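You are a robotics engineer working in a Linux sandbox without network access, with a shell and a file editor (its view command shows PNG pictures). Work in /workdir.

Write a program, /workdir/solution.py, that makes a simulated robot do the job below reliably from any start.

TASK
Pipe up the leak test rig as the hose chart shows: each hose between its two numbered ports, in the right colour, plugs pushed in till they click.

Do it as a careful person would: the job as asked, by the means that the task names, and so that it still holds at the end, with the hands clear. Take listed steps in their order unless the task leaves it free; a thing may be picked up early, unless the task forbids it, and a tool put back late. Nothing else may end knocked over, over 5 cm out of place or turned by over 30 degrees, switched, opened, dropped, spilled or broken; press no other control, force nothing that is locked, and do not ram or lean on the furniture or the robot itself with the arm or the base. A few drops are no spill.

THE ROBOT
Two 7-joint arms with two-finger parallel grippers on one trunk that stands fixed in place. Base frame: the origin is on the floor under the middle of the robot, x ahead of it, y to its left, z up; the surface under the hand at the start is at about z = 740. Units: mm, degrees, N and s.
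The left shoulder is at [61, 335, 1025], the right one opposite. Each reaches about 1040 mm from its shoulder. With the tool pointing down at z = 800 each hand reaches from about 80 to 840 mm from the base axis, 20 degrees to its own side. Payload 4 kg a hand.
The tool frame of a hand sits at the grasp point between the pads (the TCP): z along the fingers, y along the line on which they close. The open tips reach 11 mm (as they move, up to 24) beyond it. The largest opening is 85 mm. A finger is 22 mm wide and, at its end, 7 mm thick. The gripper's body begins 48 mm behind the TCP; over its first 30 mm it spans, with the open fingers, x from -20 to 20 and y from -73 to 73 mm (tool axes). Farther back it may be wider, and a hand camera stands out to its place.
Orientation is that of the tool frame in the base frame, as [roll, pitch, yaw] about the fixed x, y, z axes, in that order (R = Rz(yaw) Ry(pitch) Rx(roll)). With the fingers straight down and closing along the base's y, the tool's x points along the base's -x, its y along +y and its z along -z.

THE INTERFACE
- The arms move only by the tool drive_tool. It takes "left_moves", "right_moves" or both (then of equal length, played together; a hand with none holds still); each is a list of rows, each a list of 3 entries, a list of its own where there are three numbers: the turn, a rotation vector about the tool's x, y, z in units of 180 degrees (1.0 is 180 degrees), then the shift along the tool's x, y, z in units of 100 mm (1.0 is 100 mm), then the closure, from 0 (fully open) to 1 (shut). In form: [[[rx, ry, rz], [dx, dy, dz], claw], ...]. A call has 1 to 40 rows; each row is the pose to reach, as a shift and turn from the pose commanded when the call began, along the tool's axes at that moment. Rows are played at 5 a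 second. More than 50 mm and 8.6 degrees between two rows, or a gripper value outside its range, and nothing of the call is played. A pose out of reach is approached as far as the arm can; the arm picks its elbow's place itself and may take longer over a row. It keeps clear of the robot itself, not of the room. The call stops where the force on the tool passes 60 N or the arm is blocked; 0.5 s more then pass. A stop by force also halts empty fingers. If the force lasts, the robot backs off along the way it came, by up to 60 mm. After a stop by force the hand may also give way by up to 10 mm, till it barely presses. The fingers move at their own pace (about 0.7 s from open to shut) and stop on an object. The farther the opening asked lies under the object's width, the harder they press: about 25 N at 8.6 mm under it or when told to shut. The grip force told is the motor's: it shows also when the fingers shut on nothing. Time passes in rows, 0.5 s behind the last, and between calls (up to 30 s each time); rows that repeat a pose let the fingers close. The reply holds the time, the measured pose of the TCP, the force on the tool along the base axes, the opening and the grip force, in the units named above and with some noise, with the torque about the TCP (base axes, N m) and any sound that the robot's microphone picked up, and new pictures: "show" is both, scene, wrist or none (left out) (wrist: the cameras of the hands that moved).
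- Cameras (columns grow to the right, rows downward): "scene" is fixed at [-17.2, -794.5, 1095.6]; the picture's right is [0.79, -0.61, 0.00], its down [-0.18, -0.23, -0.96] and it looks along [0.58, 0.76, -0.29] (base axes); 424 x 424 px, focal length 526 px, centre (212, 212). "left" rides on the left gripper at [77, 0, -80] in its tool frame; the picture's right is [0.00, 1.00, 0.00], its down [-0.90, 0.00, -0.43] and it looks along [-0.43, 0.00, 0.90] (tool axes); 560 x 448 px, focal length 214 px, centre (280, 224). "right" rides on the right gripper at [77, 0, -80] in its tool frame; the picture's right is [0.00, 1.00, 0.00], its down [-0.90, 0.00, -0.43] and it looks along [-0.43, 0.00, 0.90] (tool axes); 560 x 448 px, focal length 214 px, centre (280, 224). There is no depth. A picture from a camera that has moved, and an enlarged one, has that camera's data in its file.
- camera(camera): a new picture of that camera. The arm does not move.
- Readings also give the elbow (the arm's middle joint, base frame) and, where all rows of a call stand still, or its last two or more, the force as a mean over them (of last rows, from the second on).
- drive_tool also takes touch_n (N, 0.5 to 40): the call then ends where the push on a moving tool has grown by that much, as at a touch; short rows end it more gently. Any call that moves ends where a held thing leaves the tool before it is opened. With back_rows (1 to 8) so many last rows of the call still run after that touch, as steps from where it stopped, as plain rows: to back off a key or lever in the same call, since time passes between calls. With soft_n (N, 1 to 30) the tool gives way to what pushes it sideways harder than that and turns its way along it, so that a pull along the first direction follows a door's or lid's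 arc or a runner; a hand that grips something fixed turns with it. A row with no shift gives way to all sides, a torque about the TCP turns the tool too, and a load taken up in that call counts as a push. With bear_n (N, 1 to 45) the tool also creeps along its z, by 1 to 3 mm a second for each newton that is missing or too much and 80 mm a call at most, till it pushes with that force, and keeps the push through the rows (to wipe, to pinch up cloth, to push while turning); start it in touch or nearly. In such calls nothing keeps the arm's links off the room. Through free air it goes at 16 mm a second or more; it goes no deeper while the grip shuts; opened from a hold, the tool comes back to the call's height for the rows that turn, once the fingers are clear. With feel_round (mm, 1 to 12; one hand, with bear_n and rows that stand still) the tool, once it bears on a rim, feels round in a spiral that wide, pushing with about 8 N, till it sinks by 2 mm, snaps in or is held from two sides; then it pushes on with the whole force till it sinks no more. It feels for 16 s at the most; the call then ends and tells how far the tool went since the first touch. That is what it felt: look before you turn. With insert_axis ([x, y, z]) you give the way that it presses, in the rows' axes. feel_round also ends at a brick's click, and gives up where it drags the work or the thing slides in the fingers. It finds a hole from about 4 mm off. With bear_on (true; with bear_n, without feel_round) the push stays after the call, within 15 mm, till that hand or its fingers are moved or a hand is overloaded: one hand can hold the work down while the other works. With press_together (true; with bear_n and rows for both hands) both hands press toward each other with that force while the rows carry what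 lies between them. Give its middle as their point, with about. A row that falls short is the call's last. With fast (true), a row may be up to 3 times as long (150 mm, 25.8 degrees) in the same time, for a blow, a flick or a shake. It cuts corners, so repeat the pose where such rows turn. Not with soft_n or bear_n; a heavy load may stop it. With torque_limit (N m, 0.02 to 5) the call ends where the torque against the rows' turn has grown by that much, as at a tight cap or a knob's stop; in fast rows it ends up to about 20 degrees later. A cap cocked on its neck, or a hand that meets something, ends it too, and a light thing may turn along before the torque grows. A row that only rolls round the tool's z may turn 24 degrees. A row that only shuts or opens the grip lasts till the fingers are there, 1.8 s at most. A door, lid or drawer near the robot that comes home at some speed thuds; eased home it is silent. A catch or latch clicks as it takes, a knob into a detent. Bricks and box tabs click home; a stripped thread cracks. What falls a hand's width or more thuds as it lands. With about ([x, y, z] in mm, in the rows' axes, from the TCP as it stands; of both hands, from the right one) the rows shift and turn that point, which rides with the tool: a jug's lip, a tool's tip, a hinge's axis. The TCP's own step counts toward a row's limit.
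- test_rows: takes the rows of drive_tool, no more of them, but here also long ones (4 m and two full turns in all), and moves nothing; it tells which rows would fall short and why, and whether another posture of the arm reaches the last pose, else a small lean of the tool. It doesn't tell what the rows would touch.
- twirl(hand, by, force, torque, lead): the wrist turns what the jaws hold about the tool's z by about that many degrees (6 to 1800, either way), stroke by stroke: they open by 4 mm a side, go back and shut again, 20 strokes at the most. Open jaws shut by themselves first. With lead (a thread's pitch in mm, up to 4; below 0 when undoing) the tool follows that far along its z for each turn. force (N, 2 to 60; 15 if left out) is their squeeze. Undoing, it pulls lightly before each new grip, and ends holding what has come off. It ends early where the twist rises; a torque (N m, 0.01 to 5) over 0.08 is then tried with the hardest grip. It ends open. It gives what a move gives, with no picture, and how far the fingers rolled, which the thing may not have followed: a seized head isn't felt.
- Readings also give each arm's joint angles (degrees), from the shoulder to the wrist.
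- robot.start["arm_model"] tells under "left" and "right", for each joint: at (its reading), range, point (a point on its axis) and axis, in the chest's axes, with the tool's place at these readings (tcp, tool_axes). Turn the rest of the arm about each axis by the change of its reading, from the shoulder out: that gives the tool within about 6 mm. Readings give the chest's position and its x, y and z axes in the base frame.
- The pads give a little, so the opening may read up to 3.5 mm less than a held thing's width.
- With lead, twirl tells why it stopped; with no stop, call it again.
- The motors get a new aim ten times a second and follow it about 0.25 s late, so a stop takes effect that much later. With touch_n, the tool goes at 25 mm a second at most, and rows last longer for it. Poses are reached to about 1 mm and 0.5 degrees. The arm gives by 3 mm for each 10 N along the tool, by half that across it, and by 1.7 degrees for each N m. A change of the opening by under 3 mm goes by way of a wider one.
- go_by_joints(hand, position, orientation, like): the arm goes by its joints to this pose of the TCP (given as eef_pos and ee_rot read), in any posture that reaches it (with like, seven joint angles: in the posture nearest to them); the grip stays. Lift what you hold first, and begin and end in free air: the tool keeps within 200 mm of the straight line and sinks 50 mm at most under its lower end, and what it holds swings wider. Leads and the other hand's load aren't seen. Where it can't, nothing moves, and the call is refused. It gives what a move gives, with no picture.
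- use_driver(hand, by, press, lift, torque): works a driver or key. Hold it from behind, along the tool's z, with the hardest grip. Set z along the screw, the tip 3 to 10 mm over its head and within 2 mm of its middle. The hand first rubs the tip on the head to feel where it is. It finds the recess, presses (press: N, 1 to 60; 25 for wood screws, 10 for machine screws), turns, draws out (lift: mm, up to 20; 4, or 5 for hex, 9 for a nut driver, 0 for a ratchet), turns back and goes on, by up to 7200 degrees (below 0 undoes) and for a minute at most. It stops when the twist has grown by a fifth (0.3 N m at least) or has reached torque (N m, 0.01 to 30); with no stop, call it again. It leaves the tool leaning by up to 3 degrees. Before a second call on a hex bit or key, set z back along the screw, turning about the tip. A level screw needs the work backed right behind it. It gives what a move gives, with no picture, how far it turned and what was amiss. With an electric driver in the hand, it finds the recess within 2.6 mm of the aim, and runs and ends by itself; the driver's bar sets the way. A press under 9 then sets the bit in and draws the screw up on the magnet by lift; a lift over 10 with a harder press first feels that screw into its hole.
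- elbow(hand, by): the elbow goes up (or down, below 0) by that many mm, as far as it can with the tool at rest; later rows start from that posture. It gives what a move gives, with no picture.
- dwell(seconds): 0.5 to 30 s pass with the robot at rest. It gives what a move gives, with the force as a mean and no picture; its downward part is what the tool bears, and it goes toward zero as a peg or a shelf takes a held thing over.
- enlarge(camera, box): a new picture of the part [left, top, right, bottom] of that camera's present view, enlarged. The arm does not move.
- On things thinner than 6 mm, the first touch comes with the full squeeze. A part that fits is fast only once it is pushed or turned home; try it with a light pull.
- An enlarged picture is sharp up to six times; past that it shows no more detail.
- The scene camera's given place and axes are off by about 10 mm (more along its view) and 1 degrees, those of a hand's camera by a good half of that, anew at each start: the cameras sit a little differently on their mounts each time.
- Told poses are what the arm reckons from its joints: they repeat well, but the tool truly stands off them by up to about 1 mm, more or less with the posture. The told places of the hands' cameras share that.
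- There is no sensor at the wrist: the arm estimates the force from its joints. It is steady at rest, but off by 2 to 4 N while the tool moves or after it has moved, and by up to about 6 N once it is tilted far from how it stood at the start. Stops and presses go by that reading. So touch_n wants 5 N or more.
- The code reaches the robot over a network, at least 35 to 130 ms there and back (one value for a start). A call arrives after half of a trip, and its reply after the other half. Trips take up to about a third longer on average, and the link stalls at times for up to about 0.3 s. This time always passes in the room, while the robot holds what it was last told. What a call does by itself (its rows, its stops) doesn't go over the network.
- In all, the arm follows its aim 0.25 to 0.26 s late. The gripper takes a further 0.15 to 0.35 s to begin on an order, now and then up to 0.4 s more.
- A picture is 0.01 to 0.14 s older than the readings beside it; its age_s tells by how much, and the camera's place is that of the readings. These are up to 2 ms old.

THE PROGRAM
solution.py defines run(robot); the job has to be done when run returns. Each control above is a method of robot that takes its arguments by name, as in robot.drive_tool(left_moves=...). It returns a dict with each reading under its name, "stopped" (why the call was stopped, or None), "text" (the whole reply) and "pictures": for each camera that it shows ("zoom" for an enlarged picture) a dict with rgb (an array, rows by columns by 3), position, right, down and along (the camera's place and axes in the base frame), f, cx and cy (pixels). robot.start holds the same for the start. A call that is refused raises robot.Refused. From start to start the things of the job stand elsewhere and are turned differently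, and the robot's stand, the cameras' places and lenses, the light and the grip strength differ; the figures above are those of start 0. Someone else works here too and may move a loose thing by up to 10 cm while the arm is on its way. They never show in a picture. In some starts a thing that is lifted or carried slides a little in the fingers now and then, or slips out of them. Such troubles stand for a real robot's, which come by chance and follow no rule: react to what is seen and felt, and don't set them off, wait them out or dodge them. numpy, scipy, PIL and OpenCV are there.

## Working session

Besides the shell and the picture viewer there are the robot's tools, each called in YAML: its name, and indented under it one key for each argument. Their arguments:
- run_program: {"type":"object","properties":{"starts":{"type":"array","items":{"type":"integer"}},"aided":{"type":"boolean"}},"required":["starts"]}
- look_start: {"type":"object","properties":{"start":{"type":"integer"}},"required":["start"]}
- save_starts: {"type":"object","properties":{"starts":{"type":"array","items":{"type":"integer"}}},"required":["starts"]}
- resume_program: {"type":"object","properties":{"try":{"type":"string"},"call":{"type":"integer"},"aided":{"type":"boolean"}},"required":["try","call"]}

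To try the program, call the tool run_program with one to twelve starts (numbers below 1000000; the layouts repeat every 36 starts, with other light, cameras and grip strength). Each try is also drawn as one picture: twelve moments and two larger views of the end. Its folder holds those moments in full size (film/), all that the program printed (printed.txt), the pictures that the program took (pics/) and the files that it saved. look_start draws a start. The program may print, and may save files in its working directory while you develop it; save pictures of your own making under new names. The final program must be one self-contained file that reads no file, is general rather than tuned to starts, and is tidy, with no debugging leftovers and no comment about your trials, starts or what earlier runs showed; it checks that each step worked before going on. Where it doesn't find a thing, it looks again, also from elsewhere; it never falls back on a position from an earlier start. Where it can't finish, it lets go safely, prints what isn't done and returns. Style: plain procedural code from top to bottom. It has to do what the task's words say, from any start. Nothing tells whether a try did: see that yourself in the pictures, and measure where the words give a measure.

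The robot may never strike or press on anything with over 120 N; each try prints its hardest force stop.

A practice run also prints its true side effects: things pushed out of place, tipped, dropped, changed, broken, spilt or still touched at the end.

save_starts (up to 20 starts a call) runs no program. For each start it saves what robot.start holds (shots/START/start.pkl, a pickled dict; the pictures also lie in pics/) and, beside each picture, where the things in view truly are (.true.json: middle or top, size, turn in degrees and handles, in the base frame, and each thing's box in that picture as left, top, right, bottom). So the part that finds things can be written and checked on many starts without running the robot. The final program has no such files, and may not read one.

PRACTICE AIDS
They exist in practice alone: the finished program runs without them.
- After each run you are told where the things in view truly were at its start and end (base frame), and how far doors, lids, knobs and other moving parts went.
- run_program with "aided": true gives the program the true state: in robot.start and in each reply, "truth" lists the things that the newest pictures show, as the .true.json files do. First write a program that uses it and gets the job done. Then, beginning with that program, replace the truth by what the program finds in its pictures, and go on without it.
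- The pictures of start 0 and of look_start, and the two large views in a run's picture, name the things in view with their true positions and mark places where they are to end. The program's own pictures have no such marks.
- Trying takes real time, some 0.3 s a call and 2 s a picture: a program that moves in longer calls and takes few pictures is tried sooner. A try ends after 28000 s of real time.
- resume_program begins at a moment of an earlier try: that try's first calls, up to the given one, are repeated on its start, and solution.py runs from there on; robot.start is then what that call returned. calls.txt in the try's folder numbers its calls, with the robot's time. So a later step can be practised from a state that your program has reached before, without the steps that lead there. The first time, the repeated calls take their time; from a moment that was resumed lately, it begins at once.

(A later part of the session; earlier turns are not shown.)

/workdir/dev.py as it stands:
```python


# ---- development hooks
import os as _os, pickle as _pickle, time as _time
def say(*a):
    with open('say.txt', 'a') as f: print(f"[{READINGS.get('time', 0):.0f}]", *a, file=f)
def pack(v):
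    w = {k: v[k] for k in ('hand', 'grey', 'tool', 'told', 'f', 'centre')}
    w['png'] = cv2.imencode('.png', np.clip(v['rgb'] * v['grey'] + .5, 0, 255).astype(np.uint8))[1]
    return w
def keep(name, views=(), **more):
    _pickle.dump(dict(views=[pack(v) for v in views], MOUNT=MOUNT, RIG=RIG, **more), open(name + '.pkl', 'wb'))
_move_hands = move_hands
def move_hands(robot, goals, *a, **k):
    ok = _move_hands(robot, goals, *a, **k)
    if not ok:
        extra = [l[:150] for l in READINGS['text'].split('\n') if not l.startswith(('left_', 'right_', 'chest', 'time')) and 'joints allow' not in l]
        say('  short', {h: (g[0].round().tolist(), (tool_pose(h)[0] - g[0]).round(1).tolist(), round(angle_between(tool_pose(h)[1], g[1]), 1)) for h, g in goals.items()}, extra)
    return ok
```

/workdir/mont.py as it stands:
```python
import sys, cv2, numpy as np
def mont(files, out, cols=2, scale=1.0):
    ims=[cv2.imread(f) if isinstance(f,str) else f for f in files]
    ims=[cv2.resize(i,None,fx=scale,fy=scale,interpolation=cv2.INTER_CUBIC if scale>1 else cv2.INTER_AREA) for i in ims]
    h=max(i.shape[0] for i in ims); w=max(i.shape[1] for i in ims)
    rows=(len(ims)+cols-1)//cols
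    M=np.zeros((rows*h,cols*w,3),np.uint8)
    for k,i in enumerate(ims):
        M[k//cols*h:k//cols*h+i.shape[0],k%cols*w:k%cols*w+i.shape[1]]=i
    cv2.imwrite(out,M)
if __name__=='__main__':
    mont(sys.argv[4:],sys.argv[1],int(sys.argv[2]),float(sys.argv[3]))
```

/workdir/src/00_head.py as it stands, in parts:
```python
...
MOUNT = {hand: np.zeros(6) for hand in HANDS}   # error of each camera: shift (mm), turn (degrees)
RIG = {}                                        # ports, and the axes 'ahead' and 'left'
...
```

```bash
cd /workdir
cat > offl.py <<'E'
import pickle,glob,time,json,sys,numpy as np
np.set_printoptions(linewidth=200,suppress=True,precision=2)
from mont import mont
for _f in sorted(glob.glob('/workdir/src/*.py')): exec(compile(open(_f).read(),_f,'exec'))
def load(path):
    d=pickle.load(open(path,'rb'))
    MOUNT.update(d['MOUNT']); RIG.update(d['RIG'])
    for v in d['views']:
        v['u8']=cv2.imdecode(v['png'],1); v['rgb']=(v['u8'].astype('f4')/v['grey']).astype('f4')
    return d
def bgr(v): return v['u8'][...,::-1].copy()
def rot(im): return cv2.rotate(im,cv2.ROTATE_180)
S8=(2,4,8,14,19,21,24,26,29,32)
E
python3 - <<'E'
from offl import *
ims=[]
for s in (2,14,19):
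    d=load(f'runs/008_start{s}/chart.pkl'); ims+=[rot(bgr(v)) for v in d['views']]
ims=[ims[k] for k in (0,1,3)]
d=load('runs/008_start29/survey.pkl'); ims2=[rot(bgr(v)[:280]) for v in d['views'][:9]]
mont(ims,'v/a.png',3); mont(ims2,'v/b.png',3)
cv2.imwrite('v/a.png',np.vstack([cv2.imread('v/a.png'),cv2.imread('v/b.png')]))
E
```

```text
(no output)
```

View /workdir/v/a.png

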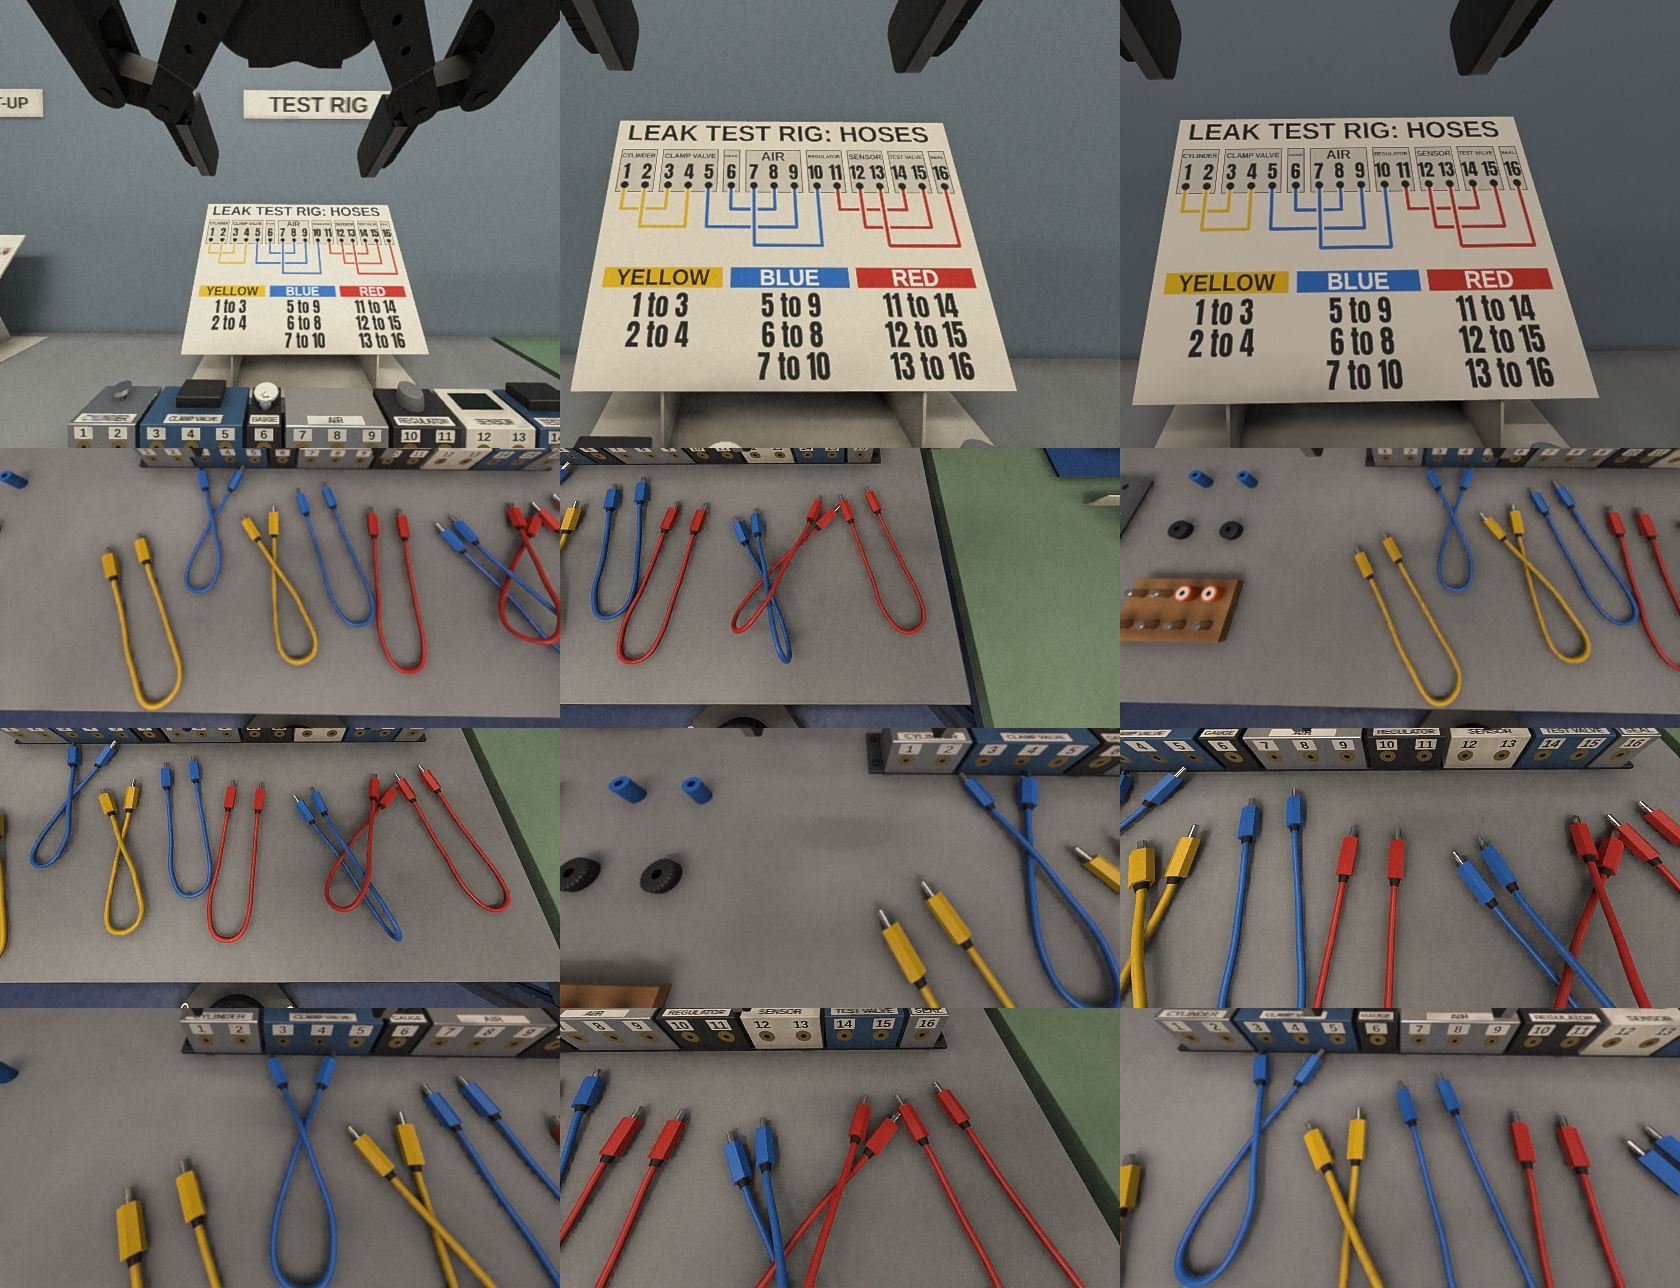

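```bash
cd /workdir && ls && wc -l src/*.py && cat src/00_head.py src/10_motion.py
```

```text
base.py
cal0.py
cal_0_left.pkl
cal_0_right.pkl
cal_4_left.pkl
cal_4_right.pkl
cal_9_left.pkl
cal_9_right.pkl
dev.py
e1.py
e2.py
e3.py
e4.py
e5.py
last.sh
mont.py
offl.py
pics
runs
shots
show.py
solution.py
src
start0
t_cal.py
top.py
v
vis0.py
   60 src/00_head.py
   63 src/10_motion.py
   84 src/20_camera.py
  152 src/30_rig.py
  359 total
"""Pipe up the leak test rig as its hose chart shows."""
import itertools

import cv2
import numpy as np
from scipy import ndimage
from scipy.optimize import least_squares
from scipy.sparse import csr_matrix
from scipy.sparse.csgraph import dijkstra
from scipy.spatial import cKDTree
from scipy.spatial.transform import Rotation

HANDS = ("left", "right")
SIDE = {"left": 1, "right": -1}
COLOURS = ("red", "blue", "yellow")
UP = np.array([0.0, 0.0, 1.0])

TABLE = 740.0         # height of the bench top
PORTS = 16
PORT_HEIGHT = 31.0    # of the ports' axes over the bench
RING = 8.5            # outer radius of a port's brass ring
HOLE = 3.5            # radius of a port's hole

BODY = 16.0           # from a plug's middle to either end of its hexagonal body
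NOSE = 14.0           # length of the metal nose in front of the body
CONE = 8.0            # length of the black cone behind the body
HOSE_RADIUS = 3.0

TIPS = 24.3           # how far the nearly shut fingers reach beyond the TCP
LEAN = 15.0           # of the hand towards the hose, for reach and a view of the port

READINGS = {}                                   # the newest readings of the robot
OPENING = {hand: 85.0 for hand in HANDS}        # the opening last asked of each hand
MOUNT = {hand: np.zeros(6) for hand in HANDS}   # error of each camera: shift (mm), turn (degrees)
RIG = {}                                        # ports, and the axes 'ahead' and 'left'


class Unfinished(Exception):
    """The job cannot be carried on."""


def unit(v):
    return v / np.linalg.norm(v, axis=-1, keepdims=True)


def heading(v):
    return np.degrees(np.arctan2(v[1], v[0]))


def level(yaw):
    return np.array([np.cos(np.radians(yaw)), np.sin(np.radians(yaw)), 0.0])


def turn(vector):
    """Rotation matrix of a rotation vector in degrees."""
    return Rotation.from_rotvec(vector, degrees=True).as_matrix()


def angle_between(a, b):
    return np.degrees(Rotation.from_matrix(a.T @ b).magnitude())


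# ---------------------------------------------------------------- moving

def attitude(yaw=0.0, lean=0.0, roll=0.0):
    """Tool axes of a hand that points down, with its tips swung towards yaw by lean."""
    swing = Rotation.from_euler("xyz", [roll, -lean, yaw], degrees=True).as_matrix()
    return swing @ np.diag([-1.0, 1.0, -1.0])


def tool_pose(hand):
    axes = Rotation.from_euler("xyz", READINGS[hand + "_ee_rot"], degrees=True).as_matrix()
    return np.array(READINGS[hand + "_eef_pos"], float), axes


def row_count(start, goal, step):
    return int(np.ceil(max(np.linalg.norm(goal[0] - start[0]) / step,
                           angle_between(start[1], goal[1]) / 7.5, 0.01)))


def rows_through(hand, path, counts):
    """Rows that lead from the present pose through the poses of path, counts[i] to each."""
    origin, frame = last = tool_pose(hand)
    claw = float(np.clip(1 - OPENING[hand] / 85, 0, 1))
    rows = []
    for pose, count in zip(path, counts):
        swing = Rotation.from_matrix(last[1].T @ pose[1]).as_rotvec(degrees=True)
        for part in np.arange(1, count + 1) / count:
            place = last[0] + part * (pose[0] - last[0])
            spin = Rotation.from_matrix(frame.T @ last[1] @ turn(part * swing)).as_rotvec()
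            rows.append([(spin / np.pi).tolist(), (frame.T @ (place - origin) / 100).tolist(), claw])
        last = pose
    return rows


def has_arrived(hand, pose):
    place, axes = tool_pose(hand)
    return np.linalg.norm(place - pose[0]) < 5 and angle_between(axes, pose[1]) < 2


def move_hands(robot, goals, step=45.0, rest=0, **options):
    """Move each hand of goals straight to its pose, together. True if all arrive."""
    count = max(row_count(tool_pose(hand), goal, step) for hand, goal in goals.items())
    moves = {}
    for hand, goal in goals.items():
        rows = rows_through(hand, [goal], [count])
        moves[hand + "_moves"] = (rows + rows[-1:] * rest)[:40]
    READINGS.update(robot.drive_tool(**moves, **options))
    if count > 40 and not READINGS["stopped"]:
        return move_hands(robot, goals, step, rest, **options)
    return not READINGS["stopped"] and all(has_arrived(*goal) for goal in goals.items())


def move(robot, hand, place, axes=None, **options):
    axes = tool_pose(hand)[1] if axes is None else axes
    return move_hands(robot, {hand: (np.asarray(place, float), axes)}, **options)


def set_opening(robot, hand, opening):
    """Open or shut the fingers where the hand is; gives the opening that results."""
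    OPENING[hand] = opening
    move(robot, hand, *tool_pose(hand), rest=2)
    return READINGS[hand + "_grip_width"]
```

```bash
cd /workdir && cat src/20_camera.py src/30_rig.py && cat dev.py offl.py mont.py e5.py top.py
```

```text
# ---------------------------------------------------------------- cameras

def make_view(hand, picture, grey=None):
    """A picture with its camera's data, its colours scaled so that the bench is 1, 1, 1."""
    rgb = np.asarray(picture["rgb"], np.float32)
    if grey is None:
        pixels = rgb[:240:2, ::2].reshape(-1, 3)
        plain = (np.ptp(pixels, axis=1) < 0.27 * pixels.max(1)) & (pixels.mean(1) > 55)
        grey = np.median(pixels[plain] if plain.any() else pixels, axis=0)
    left, _, right = np.linalg.svd(np.array([picture[key] for key in ("right", "down", "along")]).T)
    return {"hand": hand, "rgb": rgb / grey, "grey": grey, "tool": tool_pose(hand),
            "told": (np.array(picture["position"], float), left @ right), "f": picture["f"],
            "centre": np.array([picture["cx"], picture["cy"]]) - 0.5}


def look(robot, hand):
    return make_view(hand, robot.camera(camera=hand)["pictures"][hand])


def look_closely(robot, hand, middle, zoom, grey=None):
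    """An enlarged picture round the given pixel of the hand's camera."""
    half = np.array([280.0, 224.0]) / zoom
    middle = np.clip(middle, half, [560, 448] - half)
    box = [int(round(side)) for side in (*(middle - half), *(middle + half))]
    return make_view(hand, robot.enlarge(camera=hand, box=box)["pictures"]["zoom"], grey)


def camera_pose(view, mount=None):
    mount = MOUNT[view["hand"]] if mount is None else mount
    place, axes = view["told"]
    return place + axes @ mount[:3], axes @ turn(mount[3:])


def project(view, points, mount=None):
    place, axes = camera_pose(view, mount)
    local = (points - place) @ axes
    return local[..., :2] / np.maximum(local[..., 2:], 1.0) * view["f"] + view["centre"]


def meet_plane(view, pixels, point, normal):
    """Where the rays of the pixels meet a plane."""
    place, axes = camera_pose(view)
    flat = (pixels - view["centre"]) / view["f"]
    rays = flat @ axes[:, :2].T + axes[:, 2]
    return place + rays * (((point - place) @ normal) / (rays @ normal))[..., None]


def sample(image, pixels):
    """The image's values at an array of pixels; 0 outside."""
    grid = pixels.astype(np.float32).reshape(-1, pixels.shape[-2], 2)
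    values = cv2.remap(image, grid, None, cv2.INTER_LINEAR)
    return values.reshape(pixels.shape[:-1] + image.shape[2:])


def tint(rgb, colour):
    """How much a pixel has of a hose's colour: about 1 on the hose and 0 on grey."""
    r, g, b = rgb[..., 0], rgb[..., 1], rgb[..., 2]
    if colour == "red":
        return (r - g - np.maximum(g - b, 0)) / 0.8
    if colour == "blue":
        return (b - r) / 1.0
    return (np.minimum(r, 1.3 * g) - b) / 1.0


def find_edges(view, pixels, normals, reach, inside):
    """Look along each normal for the step out of a region; inside(rgb) is 1 in it and 0 beyond.

    Gives the steps' distances from the pixels, and which of them were found."""
    steps = np.arange(-reach - 2.5, reach + 2.6, 0.5)
    rgb = sample(view["rgb"], pixels[:, None] + steps[:, None] * normals[:, None])
    rgb = ndimage.gaussian_filter1d(rgb, 1.2, axis=1)
    member = np.clip(inside(rgb), 0, 1)
    slope = np.linalg.norm(rgb[:, 2:] - rgb[:, :-2], axis=-1)[:, 3:-3]
    drop = member[:, :-8] - member[:, 8:]
    steps = steps[4:-4]
    worth = slope * np.clip(drop, 0, 0.6) * np.exp(-0.5 * (steps / reach) ** 2)
    best = worth[:, 1:-1].argmax(1) + 1
    each = np.arange(len(best))
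    before, peak, after = (slope[each, best + k] for k in (-1, 0, 1))
    shift = np.clip(0.5 * (after - before) / np.maximum(2 * peak - before - after, 1e-6), -1, 1)
    framed = np.all((pixels > reach + 3) & (pixels < np.array([556, 444]) - reach), axis=1)
    return steps[best] + 0.5 * shift, framed & (drop[each, best] > 0.25) & (peak > 0.02)


# ---------------------------------------------------------------- the rig

def brass(rgb):
    return (np.minimum(rgb[..., 0], 1.3 * rgb[..., 1]) - rgb[..., 2]) / (rgb.sum(-1) + 0.3) / 0.2


def ring_likeness(view, middle, left, half_width, half_height, step):
    """How much each point of an upright patch looks like a port; gives the points too."""
    reach = int(11 / step)
    across, high = (np.arange(-int(half / step) - reach, int(half / step) + reach + 1) * step
                    for half in (half_width, half_height))
    points = middle + across[None, :, None] * left + high[:, None, None] * UP
    rgb = sample(view["rgb"], project(view, points))
    radius = np.hypot(*np.mgrid[-reach:reach + 1, -reach:reach + 1]) * step
    ring = cv2.GaussianBlur(((radius > HOLE) & (radius < RING)).astype(np.float32), (0, 0), 1 / step)
    yellow = brass(rgb)
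    likeness = cv2.matchTemplate(yellow, ring, cv2.TM_CCOEFF_NORMED)
    contrast = cv2.matchTemplate(yellow, ring, cv2.TM_CCOEFF) / np.sum((ring - ring.mean()) ** 2)
    return likeness * np.clip(contrast / 0.3, 0, 1), points[reach:-reach, reach:-reach]


def spot_rings(view):
    """Rough places of all that looks like a port, taken to be at the ports' height."""
    height = (TABLE + PORT_HEIGHT) * UP
    found = []
    for x in np.arange(400.0, 950.0, 8.0):
        likeness, points = ring_likeness(view, height + [x, 0, 0], level(90), 650, 5, 1.0)
        peaks = (likeness > 0.6) & (likeness == ndimage.maximum_filter(likeness, 21))
        found += zip(likeness[peaks], meet_plane(view, project(view, points[peaks]), height, UP))
    rings = []
    for _, place in sorted(found, key=lambda ring: -ring[0]):
        if all(np.linalg.norm(place - other) > 25 for other in rings):
            rings.append(place)
    return np.array(rings).reshape(-1, 3)


def row_of_rings(rings):
    """The largest set of rings that lie in one row across the bench, from left to right."""
    best = rings[:0]
    for a, b in itertools.combinations(rings, 2):
        along = unit(a - b)
        row = rings[np.abs((rings - a) @ np.cross(along, UP)) < 7]
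        if abs(along[1]) > 0.8 and len(row) > len(best):
            best = row
    return best[np.argsort(-best[:, 1])]


def ring_pixel(view, port, left, search):
    """The pixel of the middle of the ring that is expected near port, or None."""
    likeness, points = ring_likeness(view, port, left, search, search, 0.5)
    if likeness.max() < 0.55:
        return None
    port = points.reshape(-1, 3)[likeness.argmax()]
    angles = np.radians(np.arange(0, 360, 10))[:, None]
    spokes = np.cos(angles) * left + np.sin(angles) * UP
    rim = project(view, port + RING * spokes)
    along = unit(np.roll(rim, 1, 0) - np.roll(rim, -1, 0))
    normals = along[:, ::-1] * [1, -1]
    normals *= np.sign(np.sum(normals * (rim - rim.mean(0)), axis=1))[:, None]
    offsets, seen = find_edges(view, rim, normals, max(1.5, np.ptp(rim[:, 0]) / 12), brass)
    if seen.sum() < 24:
        return None
    design = np.c_[normals, np.ones(len(rim))][seen]
    fit = least_squares(lambda x: design @ x - offsets[seen], np.zeros(3), loss="cauchy", f_scale=0.3)
    return project(view, port) + fit.x[:2] if np.median(np.abs(fit.fun)) < 0.5 else None


def adjust(views, sightings, ports):
    """Fit the row of ports and the cameras' mounts to sightings (view, port, column, row)."""
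    count = len(ports)

    def row_at(x):
        return np.c_[x[12] + x[13] / 100 * x[15:15 + count], x[15:15 + count], np.full(count, x[14])]

    def misfit(x):
        row, sway = row_at(x), x[15 + count:].reshape(-1, 3)
        parts = [x[:12] / np.tile([6, 6, 6, 0.7, 0.7, 0.7], 2), sway.ravel() / 0.4,
                 (row - ports).ravel() / 30]
        for index, view in enumerate(views):
            own = sightings[sightings[:, 0] == index]
            mount = x[6 * HANDS.index(view["hand"]):][:6]
            parts.append((project(view, row[own[:, 1].astype(int)] + sway[index], mount)
                          - own[:, 2:]).ravel() / 0.2)
        return np.concatenate(parts)

    slope, x0 = np.polyfit(ports[:, 1], ports[:, 0], 1)
    start = np.r_[MOUNT["left"], MOUNT["right"], x0, 100 * slope, ports[:, 2].mean(), ports[:, 1],
                  np.zeros(3 * len(views))]
    x = least_squares(misfit, start, loss="soft_l1", f_scale=1.5, max_nfev=25).x
    MOUNT.update(left=x[:6], right=x[6:12])
    return row_at(x)


def sight_ports(views, ports, search):
    left = unit(ports[0] - ports[-1])
    sightings = []
    for (index, view), (number, port) in itertools.product(enumerate(views), enumerate(ports)):
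        pixel = ring_pixel(view, port, left, search)
        if pixel is not None:
            sightings.append([index, number, *pixel])
    return np.array(sightings).reshape(-1, 4)


def look_with_both(robot, places, axes):
    move_hands(robot, {hand: (place, axes) for hand, place in zip(HANDS, places)}, rest=1)
    return [look(robot, hand) for hand in HANDS]


def find_row(robot):
    """Look for the whole row of ports, from one place after another."""
    for x, y, z, lean in ((470, 0, 940, 38), (500, 70, 970, 32), (440, -70, 960, 38), (420, 30, 1000, 25)):
        views = look_with_both(robot, [np.array([x, y + SIDE[hand] * 160.0, z]) for hand in HANDS],
                               attitude(0, lean))
        rows = [row_of_rings(spot_rings(view)) for view in views]
        if min(len(row) for row in rows) < 5:
            continue
        common = [b - a for a in rows[0] for b in rows[1] if abs(b[1] - a[1]) < 21]
        if len(common) < 3:
            continue
        shift = np.median(common, axis=0)
        first, second = rows[0] + shift / 2, rows[1] - shift / 2
        extra = [ring for ring in second if np.abs(first[:, 1] - ring[1]).min() > 22]
        row = np.array(sorted([*first, *extra], key=lambda ring: -ring[1]))
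        if len(row) == PORTS and np.ptp(np.diff(row[:, 1])) < 25:
            return row, views
    raise Unfinished("the rig's %d ports were not found" % PORTS)


def measure_rig(robot):
    """Find the ports, and learn how the hands' cameras sit by seeing them from many sides."""
    ports, views = find_row(robot)
    middle = ports.mean(0)
    for dx, dy, dz, yaw, lean, roll in ((-90, 0, 100, 0, 40, 0), (-90, -55, 95, 26, 34, 0),
                                        (-85, -45, 95, 0, 32, 18), (-60, 0, 115, 0, 12, 0),
                                        (-85, 45, 95, 0, 32, -18), (-90, 55, 95, -26, 34, 0),
                                        (-55, 0, 70, 0, 30, 0)):
        places = [middle + [dx, dy + SIDE[hand] * 200, dz] for hand in HANDS]
        views += look_with_both(robot, places, attitude(yaw, lean, roll))
    for search in (15, 6, 3):
        sightings = sight_ports(views, ports, search)
        ports = adjust(views, sightings, ports)
    if np.bincount(sightings[:, 1].astype(int), minlength=PORTS).min() < 2:
        raise Unfinished("not every port of the rig was seen well")
    left = unit(ports[0] - ports[-1])
    RIG.update(ports=ports, left=left, ahead=np.cross(left, UP), middle=ports.mean(0) * [1, 1, 0])


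def on_bench(back, left, height):
    """The point so far back from the rig's face, left of its middle and over the bench."""
    return RIG["middle"] - back * RIG["ahead"] + left * RIG["left"] + (TABLE + height) * UP


# ---- development hooks
import os as _os, pickle as _pickle, time as _time
def say(*a):
    with open('say.txt', 'a') as f: print(f"[{READINGS.get('time', 0):.0f}]", *a, file=f)
def pack(v):
    w = {k: v[k] for k in ('hand', 'grey', 'tool', 'told', 'f', 'centre')}
    w['png'] = cv2.imencode('.png', np.clip(v['rgb'] * v['grey'] + .5, 0, 255).astype(np.uint8))[1]
    return w
def keep(name, views=(), **more):
    _pickle.dump(dict(views=[pack(v) for v in views], MOUNT=MOUNT, RIG=RIG, **more), open(name + '.pkl', 'wb'))
_move_hands = move_hands
def move_hands(robot, goals, *a, **k):
    ok = _move_hands(robot, goals, *a, **k)
    if not ok:
        extra = [l[:150] for l in READINGS['text'].split('\n') if not l.startswith(('left_', 'right_', 'chest', 'time')) and 'joints allow' not in l]
        say('  short', {h: (g[0].round().tolist(), (tool_pose(h)[0] - g[0]).round(1).tolist(), round(angle_between(tool_pose(h)[1], g[1]), 1)) for h, g in goals.items()}, extra)
    return ok
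import pickle,glob,time,json,sys,numpy as np
np.set_printoptions(linewidth=200,suppress=True,precision=2)
from mont import mont
for _f in sorted(glob.glob('/workdir/src/*.py')): exec(compile(open(_f).read(),_f,'exec'))
def load(path):
    d=pickle.load(open(path,'rb'))
    MOUNT.update(d['MOUNT']); RIG.update(d['RIG'])
    for v in d['views']:
        v['u8']=cv2.imdecode(v['png'],1); v['rgb']=(v['u8'].astype('f4')/v['grey']).astype('f4')
    return d
def bgr(v): return v['u8'][...,::-1].copy()
def rot(im): return cv2.rotate(im,cv2.ROTATE_180)
S8=(2,4,8,14,19,21,24,26,29,32)
import sys, cv2, numpy as np
def mont(files, out, cols=2, scale=1.0):
    ims=[cv2.imread(f) if isinstance(f,str) else f for f in files]
    ims=[cv2.resize(i,None,fx=scale,fy=scale,interpolation=cv2.INTER_CUBIC if scale>1 else cv2.INTER_AREA) for i in ims]
    h=max(i.shape[0] for i in ims); w=max(i.shape[1] for i in ims)
    rows=(len(ims)+cols-1)//cols
    M=np.zeros((rows*h,cols*w,3),np.uint8)
    for k,i in enumerate(ims):
        M[k//cols*h:k//cols*h+i.shape[0],k%cols*w:k%cols*w+i.shape[1]]=i
    cv2.imwrite(out,M)
if __name__=='__main__':
    mont(sys.argv[4:],sys.argv[1],int(sys.argv[2]),float(sys.argv[3]))
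def run(robot):
    READINGS.update(robot.start)
    measure_rig(robot)
    say({h: MOUNT[h].round(2).tolist() for h in HANDS}, RIG['ports'][[0, -1]].round(1).tolist(), _time.process_time())
    move_hands(robot, {'left': (on_bench(130, 90, 350), attitude(0, 62)), 'right': (on_bench(200, -330, 300), attitude())}, rest=1)
    v = look(robot, 'left')
    z = look_closely(robot, 'left', project(v, on_bench(-150, 0, 230)), 1.8, v['grey'])
    keep('chart', [v, z])
    views = []
    for back, height, lean, lefts in ((153, 250, 0, (110, -300)), (153, 250, 0, (300, -110)), (80, 155, 10, (400, -80)), (80, 155, 10, (240, -240)), (80, 155, 10, (80, -400))):
        views += look_with_both(robot, [on_bench(back, l, height) for l in lefts], attitude(0, lean))
    keep('survey', views)
    for yaw in (40, 60, 90, -170):
        for h in HANDS:
            rows = rows_through(h, [(on_bench(100, SIDE[h] * 100, 40), attitude(yaw, 15))], [10])
            r = robot.test_rows(**{h + '_moves': rows})
            say(h, yaw, {k: v for k, v in r.items() if k in ('text', 'stopped')})
import pickle, numpy as np, cv2
from mont import mont
def ortho(p,z,x0,x1,y0,y1,res):
    xs=np.arange(x1,x0,-res); ys=np.arange(y1,y0,-res)
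    X,Y=np.meshgrid(xs,ys,indexing='ij')
    P=np.stack([X,Y,np.full_like(X,z)],-1)-p['position']
    d=P@p['along']; u=P@p['right']/d*p['f']+p['cx']-.5; v=P@p['down']/d*p['f']+p['cy']-.5
    return cv2.remap(p['rgb'][...,::-1],u.astype('f4'),v.astype('f4'),cv2.INTER_CUBIC)
if __name__=='__main__':
  for part in range(2):
    ims=[]
    for s in range(part*18,part*18+18):
        d=pickle.load(open(f'shots/{s}/start.pkl','rb'))
        a=ortho(d['pictures']['left'],746.,200,680,-550,550,1.8); b=ortho(d['pictures']['right'],746.,200,680,-550,550,1.8)
        m=(d['left_eef_pos'][1]+d['right_eef_pos'][1])/2
        k=int((550-m)/1.8)
        a[:,k:]=b[:,k:]
        cv2.putText(a,str(s),(5,25),0,0.8,(255,255,255),2)
        ims.append(a)
    mont(ims,f'v/top{part}.png',3)
```

```bash
cd /workdir && cat > t1.py <<'E'
from offl import *
ims=[]
for s in (2,19,29,32):
    d=load(f'runs/008_start{s}/chart.pkl')
    ims.append(rot(bgr(d['views'][1])))
mont(ims,'v/a.png',2)
d=load('runs/008_start19/survey.pkl')
mont([rot(bgr(v)) for v in d['views'][:6]],'v/b.png',3)
E
python t1.py; cat shots/19/pics/000_left.true.json | head -60
```

```text
{"time_s": 0.0, "things": [{"name": "yellow hose", "centre": [477.0, 425.0, 744.0], "corners": [[405.0, 417.0, 743.0], [558.0, 388.0, 748.0], [566.0, 433.0, 748.0], [406.0, 451.0, 743.0]], "top_z": 748.0, "box": [354, 158, 400, 235]}, {"name": "yellow hose plug", "centre": [591.0, 429.0, 748.0], "size": [14.0, 16.0, 54.0], "yaw": -99.0, "tilt": 90, "foot_top_z": [740.0, 756.0], "box": [365, 234, 377, 254]}, {"name": "yellow hose plug", "centre": [583.0, 384.0, 748.0], "size": [14.0, 16.0, 54.0], "yaw": -99.0, "tilt": 90, "foot_top_z": [740.0, 756.0], "box": [346, 230, 357, 252]}, {"name": "yellow hose", "centre": [494.0, 248.0, 747.0], "corners":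 [[437.0, 293.0, 744.0], [512.0, 156.0, 752.0], [574.0, 200.0, 749.0], [469.0, 316.0, 750.0]], "top_z": 752.0, "box": [251, 177, 328, 239]}, {"name": "yellow hose plug", "centre": [591.0, 182.0, 748.0], "size": [14.0, 16.0, 54.0], "yaw": -138.0, "tilt": 89, "foot_top_z": [739.0, 758.0], "box": [255, 236, 273, 252]}, {"name": "yellow hose plug", "centre": [524.0, 134.0, 753.0], "size": [14.0, 16.0, 54.0], "yaw": -151.0, "tilt": 93, "foot_top_z": [743.0, 764.0], "box": [230, 212, 252, 226]}, {"name": "blue hose", "centre": [552.0, 287.0, 747.0], "corners": [[478.0, 283.0, 745.0], [489.0, 253.0, 752.0], [638.0, 296.0, 748.0], [633.0, 320.0, 748.0]], "top_z": 753.0, "box": [293, 196, 323, 261]}, {"name": "blue hose plug", "centre": [658.0, 325.0, 748.0], "size": [14.0, 16.0, 54.0], "yaw": -80.0, "tilt": 90, "foot_top_z": [738.0, 757.0], "box": [319, 259, 326, 277]}, {"name": "blue hose plug", "centre": [661.0, 304.0, 748.0], "size": [14.0, 16.0, 54.0], "yaw": -71.0, "tilt": 89, "foot_top_z": [738.0, 758.0], "box": [309, 260, 319, 278]}, {"name": "blue hose", "centre": [581.0, 180.0, 744.0], "corners": [[512.0, 194.0, 743.0], [514.0, 157.0, 743.0], [669.0, 142.0, 748.0], [664.0, 226.0, 748.0]], "top_z": 748.0, "box": [248, 208, 284, 271]}, {"name": "blue hose plug", "centre": [688.0, 232.0, 748.0], "size": [14.0, 16.0, 54.0], "yaw": -77.0, "tilt": 90, "foot_top_z": [740.0, 756.0], "box": [281, 269, 289, 286]}, {"name": "blue hose plug", "centre": [694.0, 138.0, 748.0], "size": [14.0, 16.0, 54.0], "yaw": -98.0, "tilt": 90, "foot_top_z": [740.0, 756.0], "box": [245, 270, 252, 288]}, {"name": "blue hose", "centre": [548.0, -55.0, 744.0], "corners": [[477.0, -40.0, 743.0], [614.0, -114.0, 748.0], [635.0, -73.0, 748.0], [488.0, -10.0, 743.0]], "top_z": 748.0, "box": [140, 195, 178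, 260]}, {"name": "blue hose plug", "centre": [657.0, -84.0, 748.0], "size": [14.0, 16.0, 54.0], "yaw": -117.0, "tilt": 90, "foot_top_z": [740.0, 756.0], "box": [153, 259, 164, 274]}, {"name": "blue hose plug", "centre": [637.0, -125.0, 748.0], "size": [14.0, 16.0, 54.0], "yaw": -117.0, "tilt": 90, "foot_top_z": [740.0, 756.0], "box": [135, 252, 145, 269]}, {"name": "red hose", "centre": [551.0, 93.0, 744.0], "corners": [[480.0, 88.0, 743.0], [632.0, 55.0, 748.0], [640.0, 100.0, 748.0], [487.0, 124.0, 743.0]], "top_z": 748.0, "box": [211, 195, 240, 262]}]}
```

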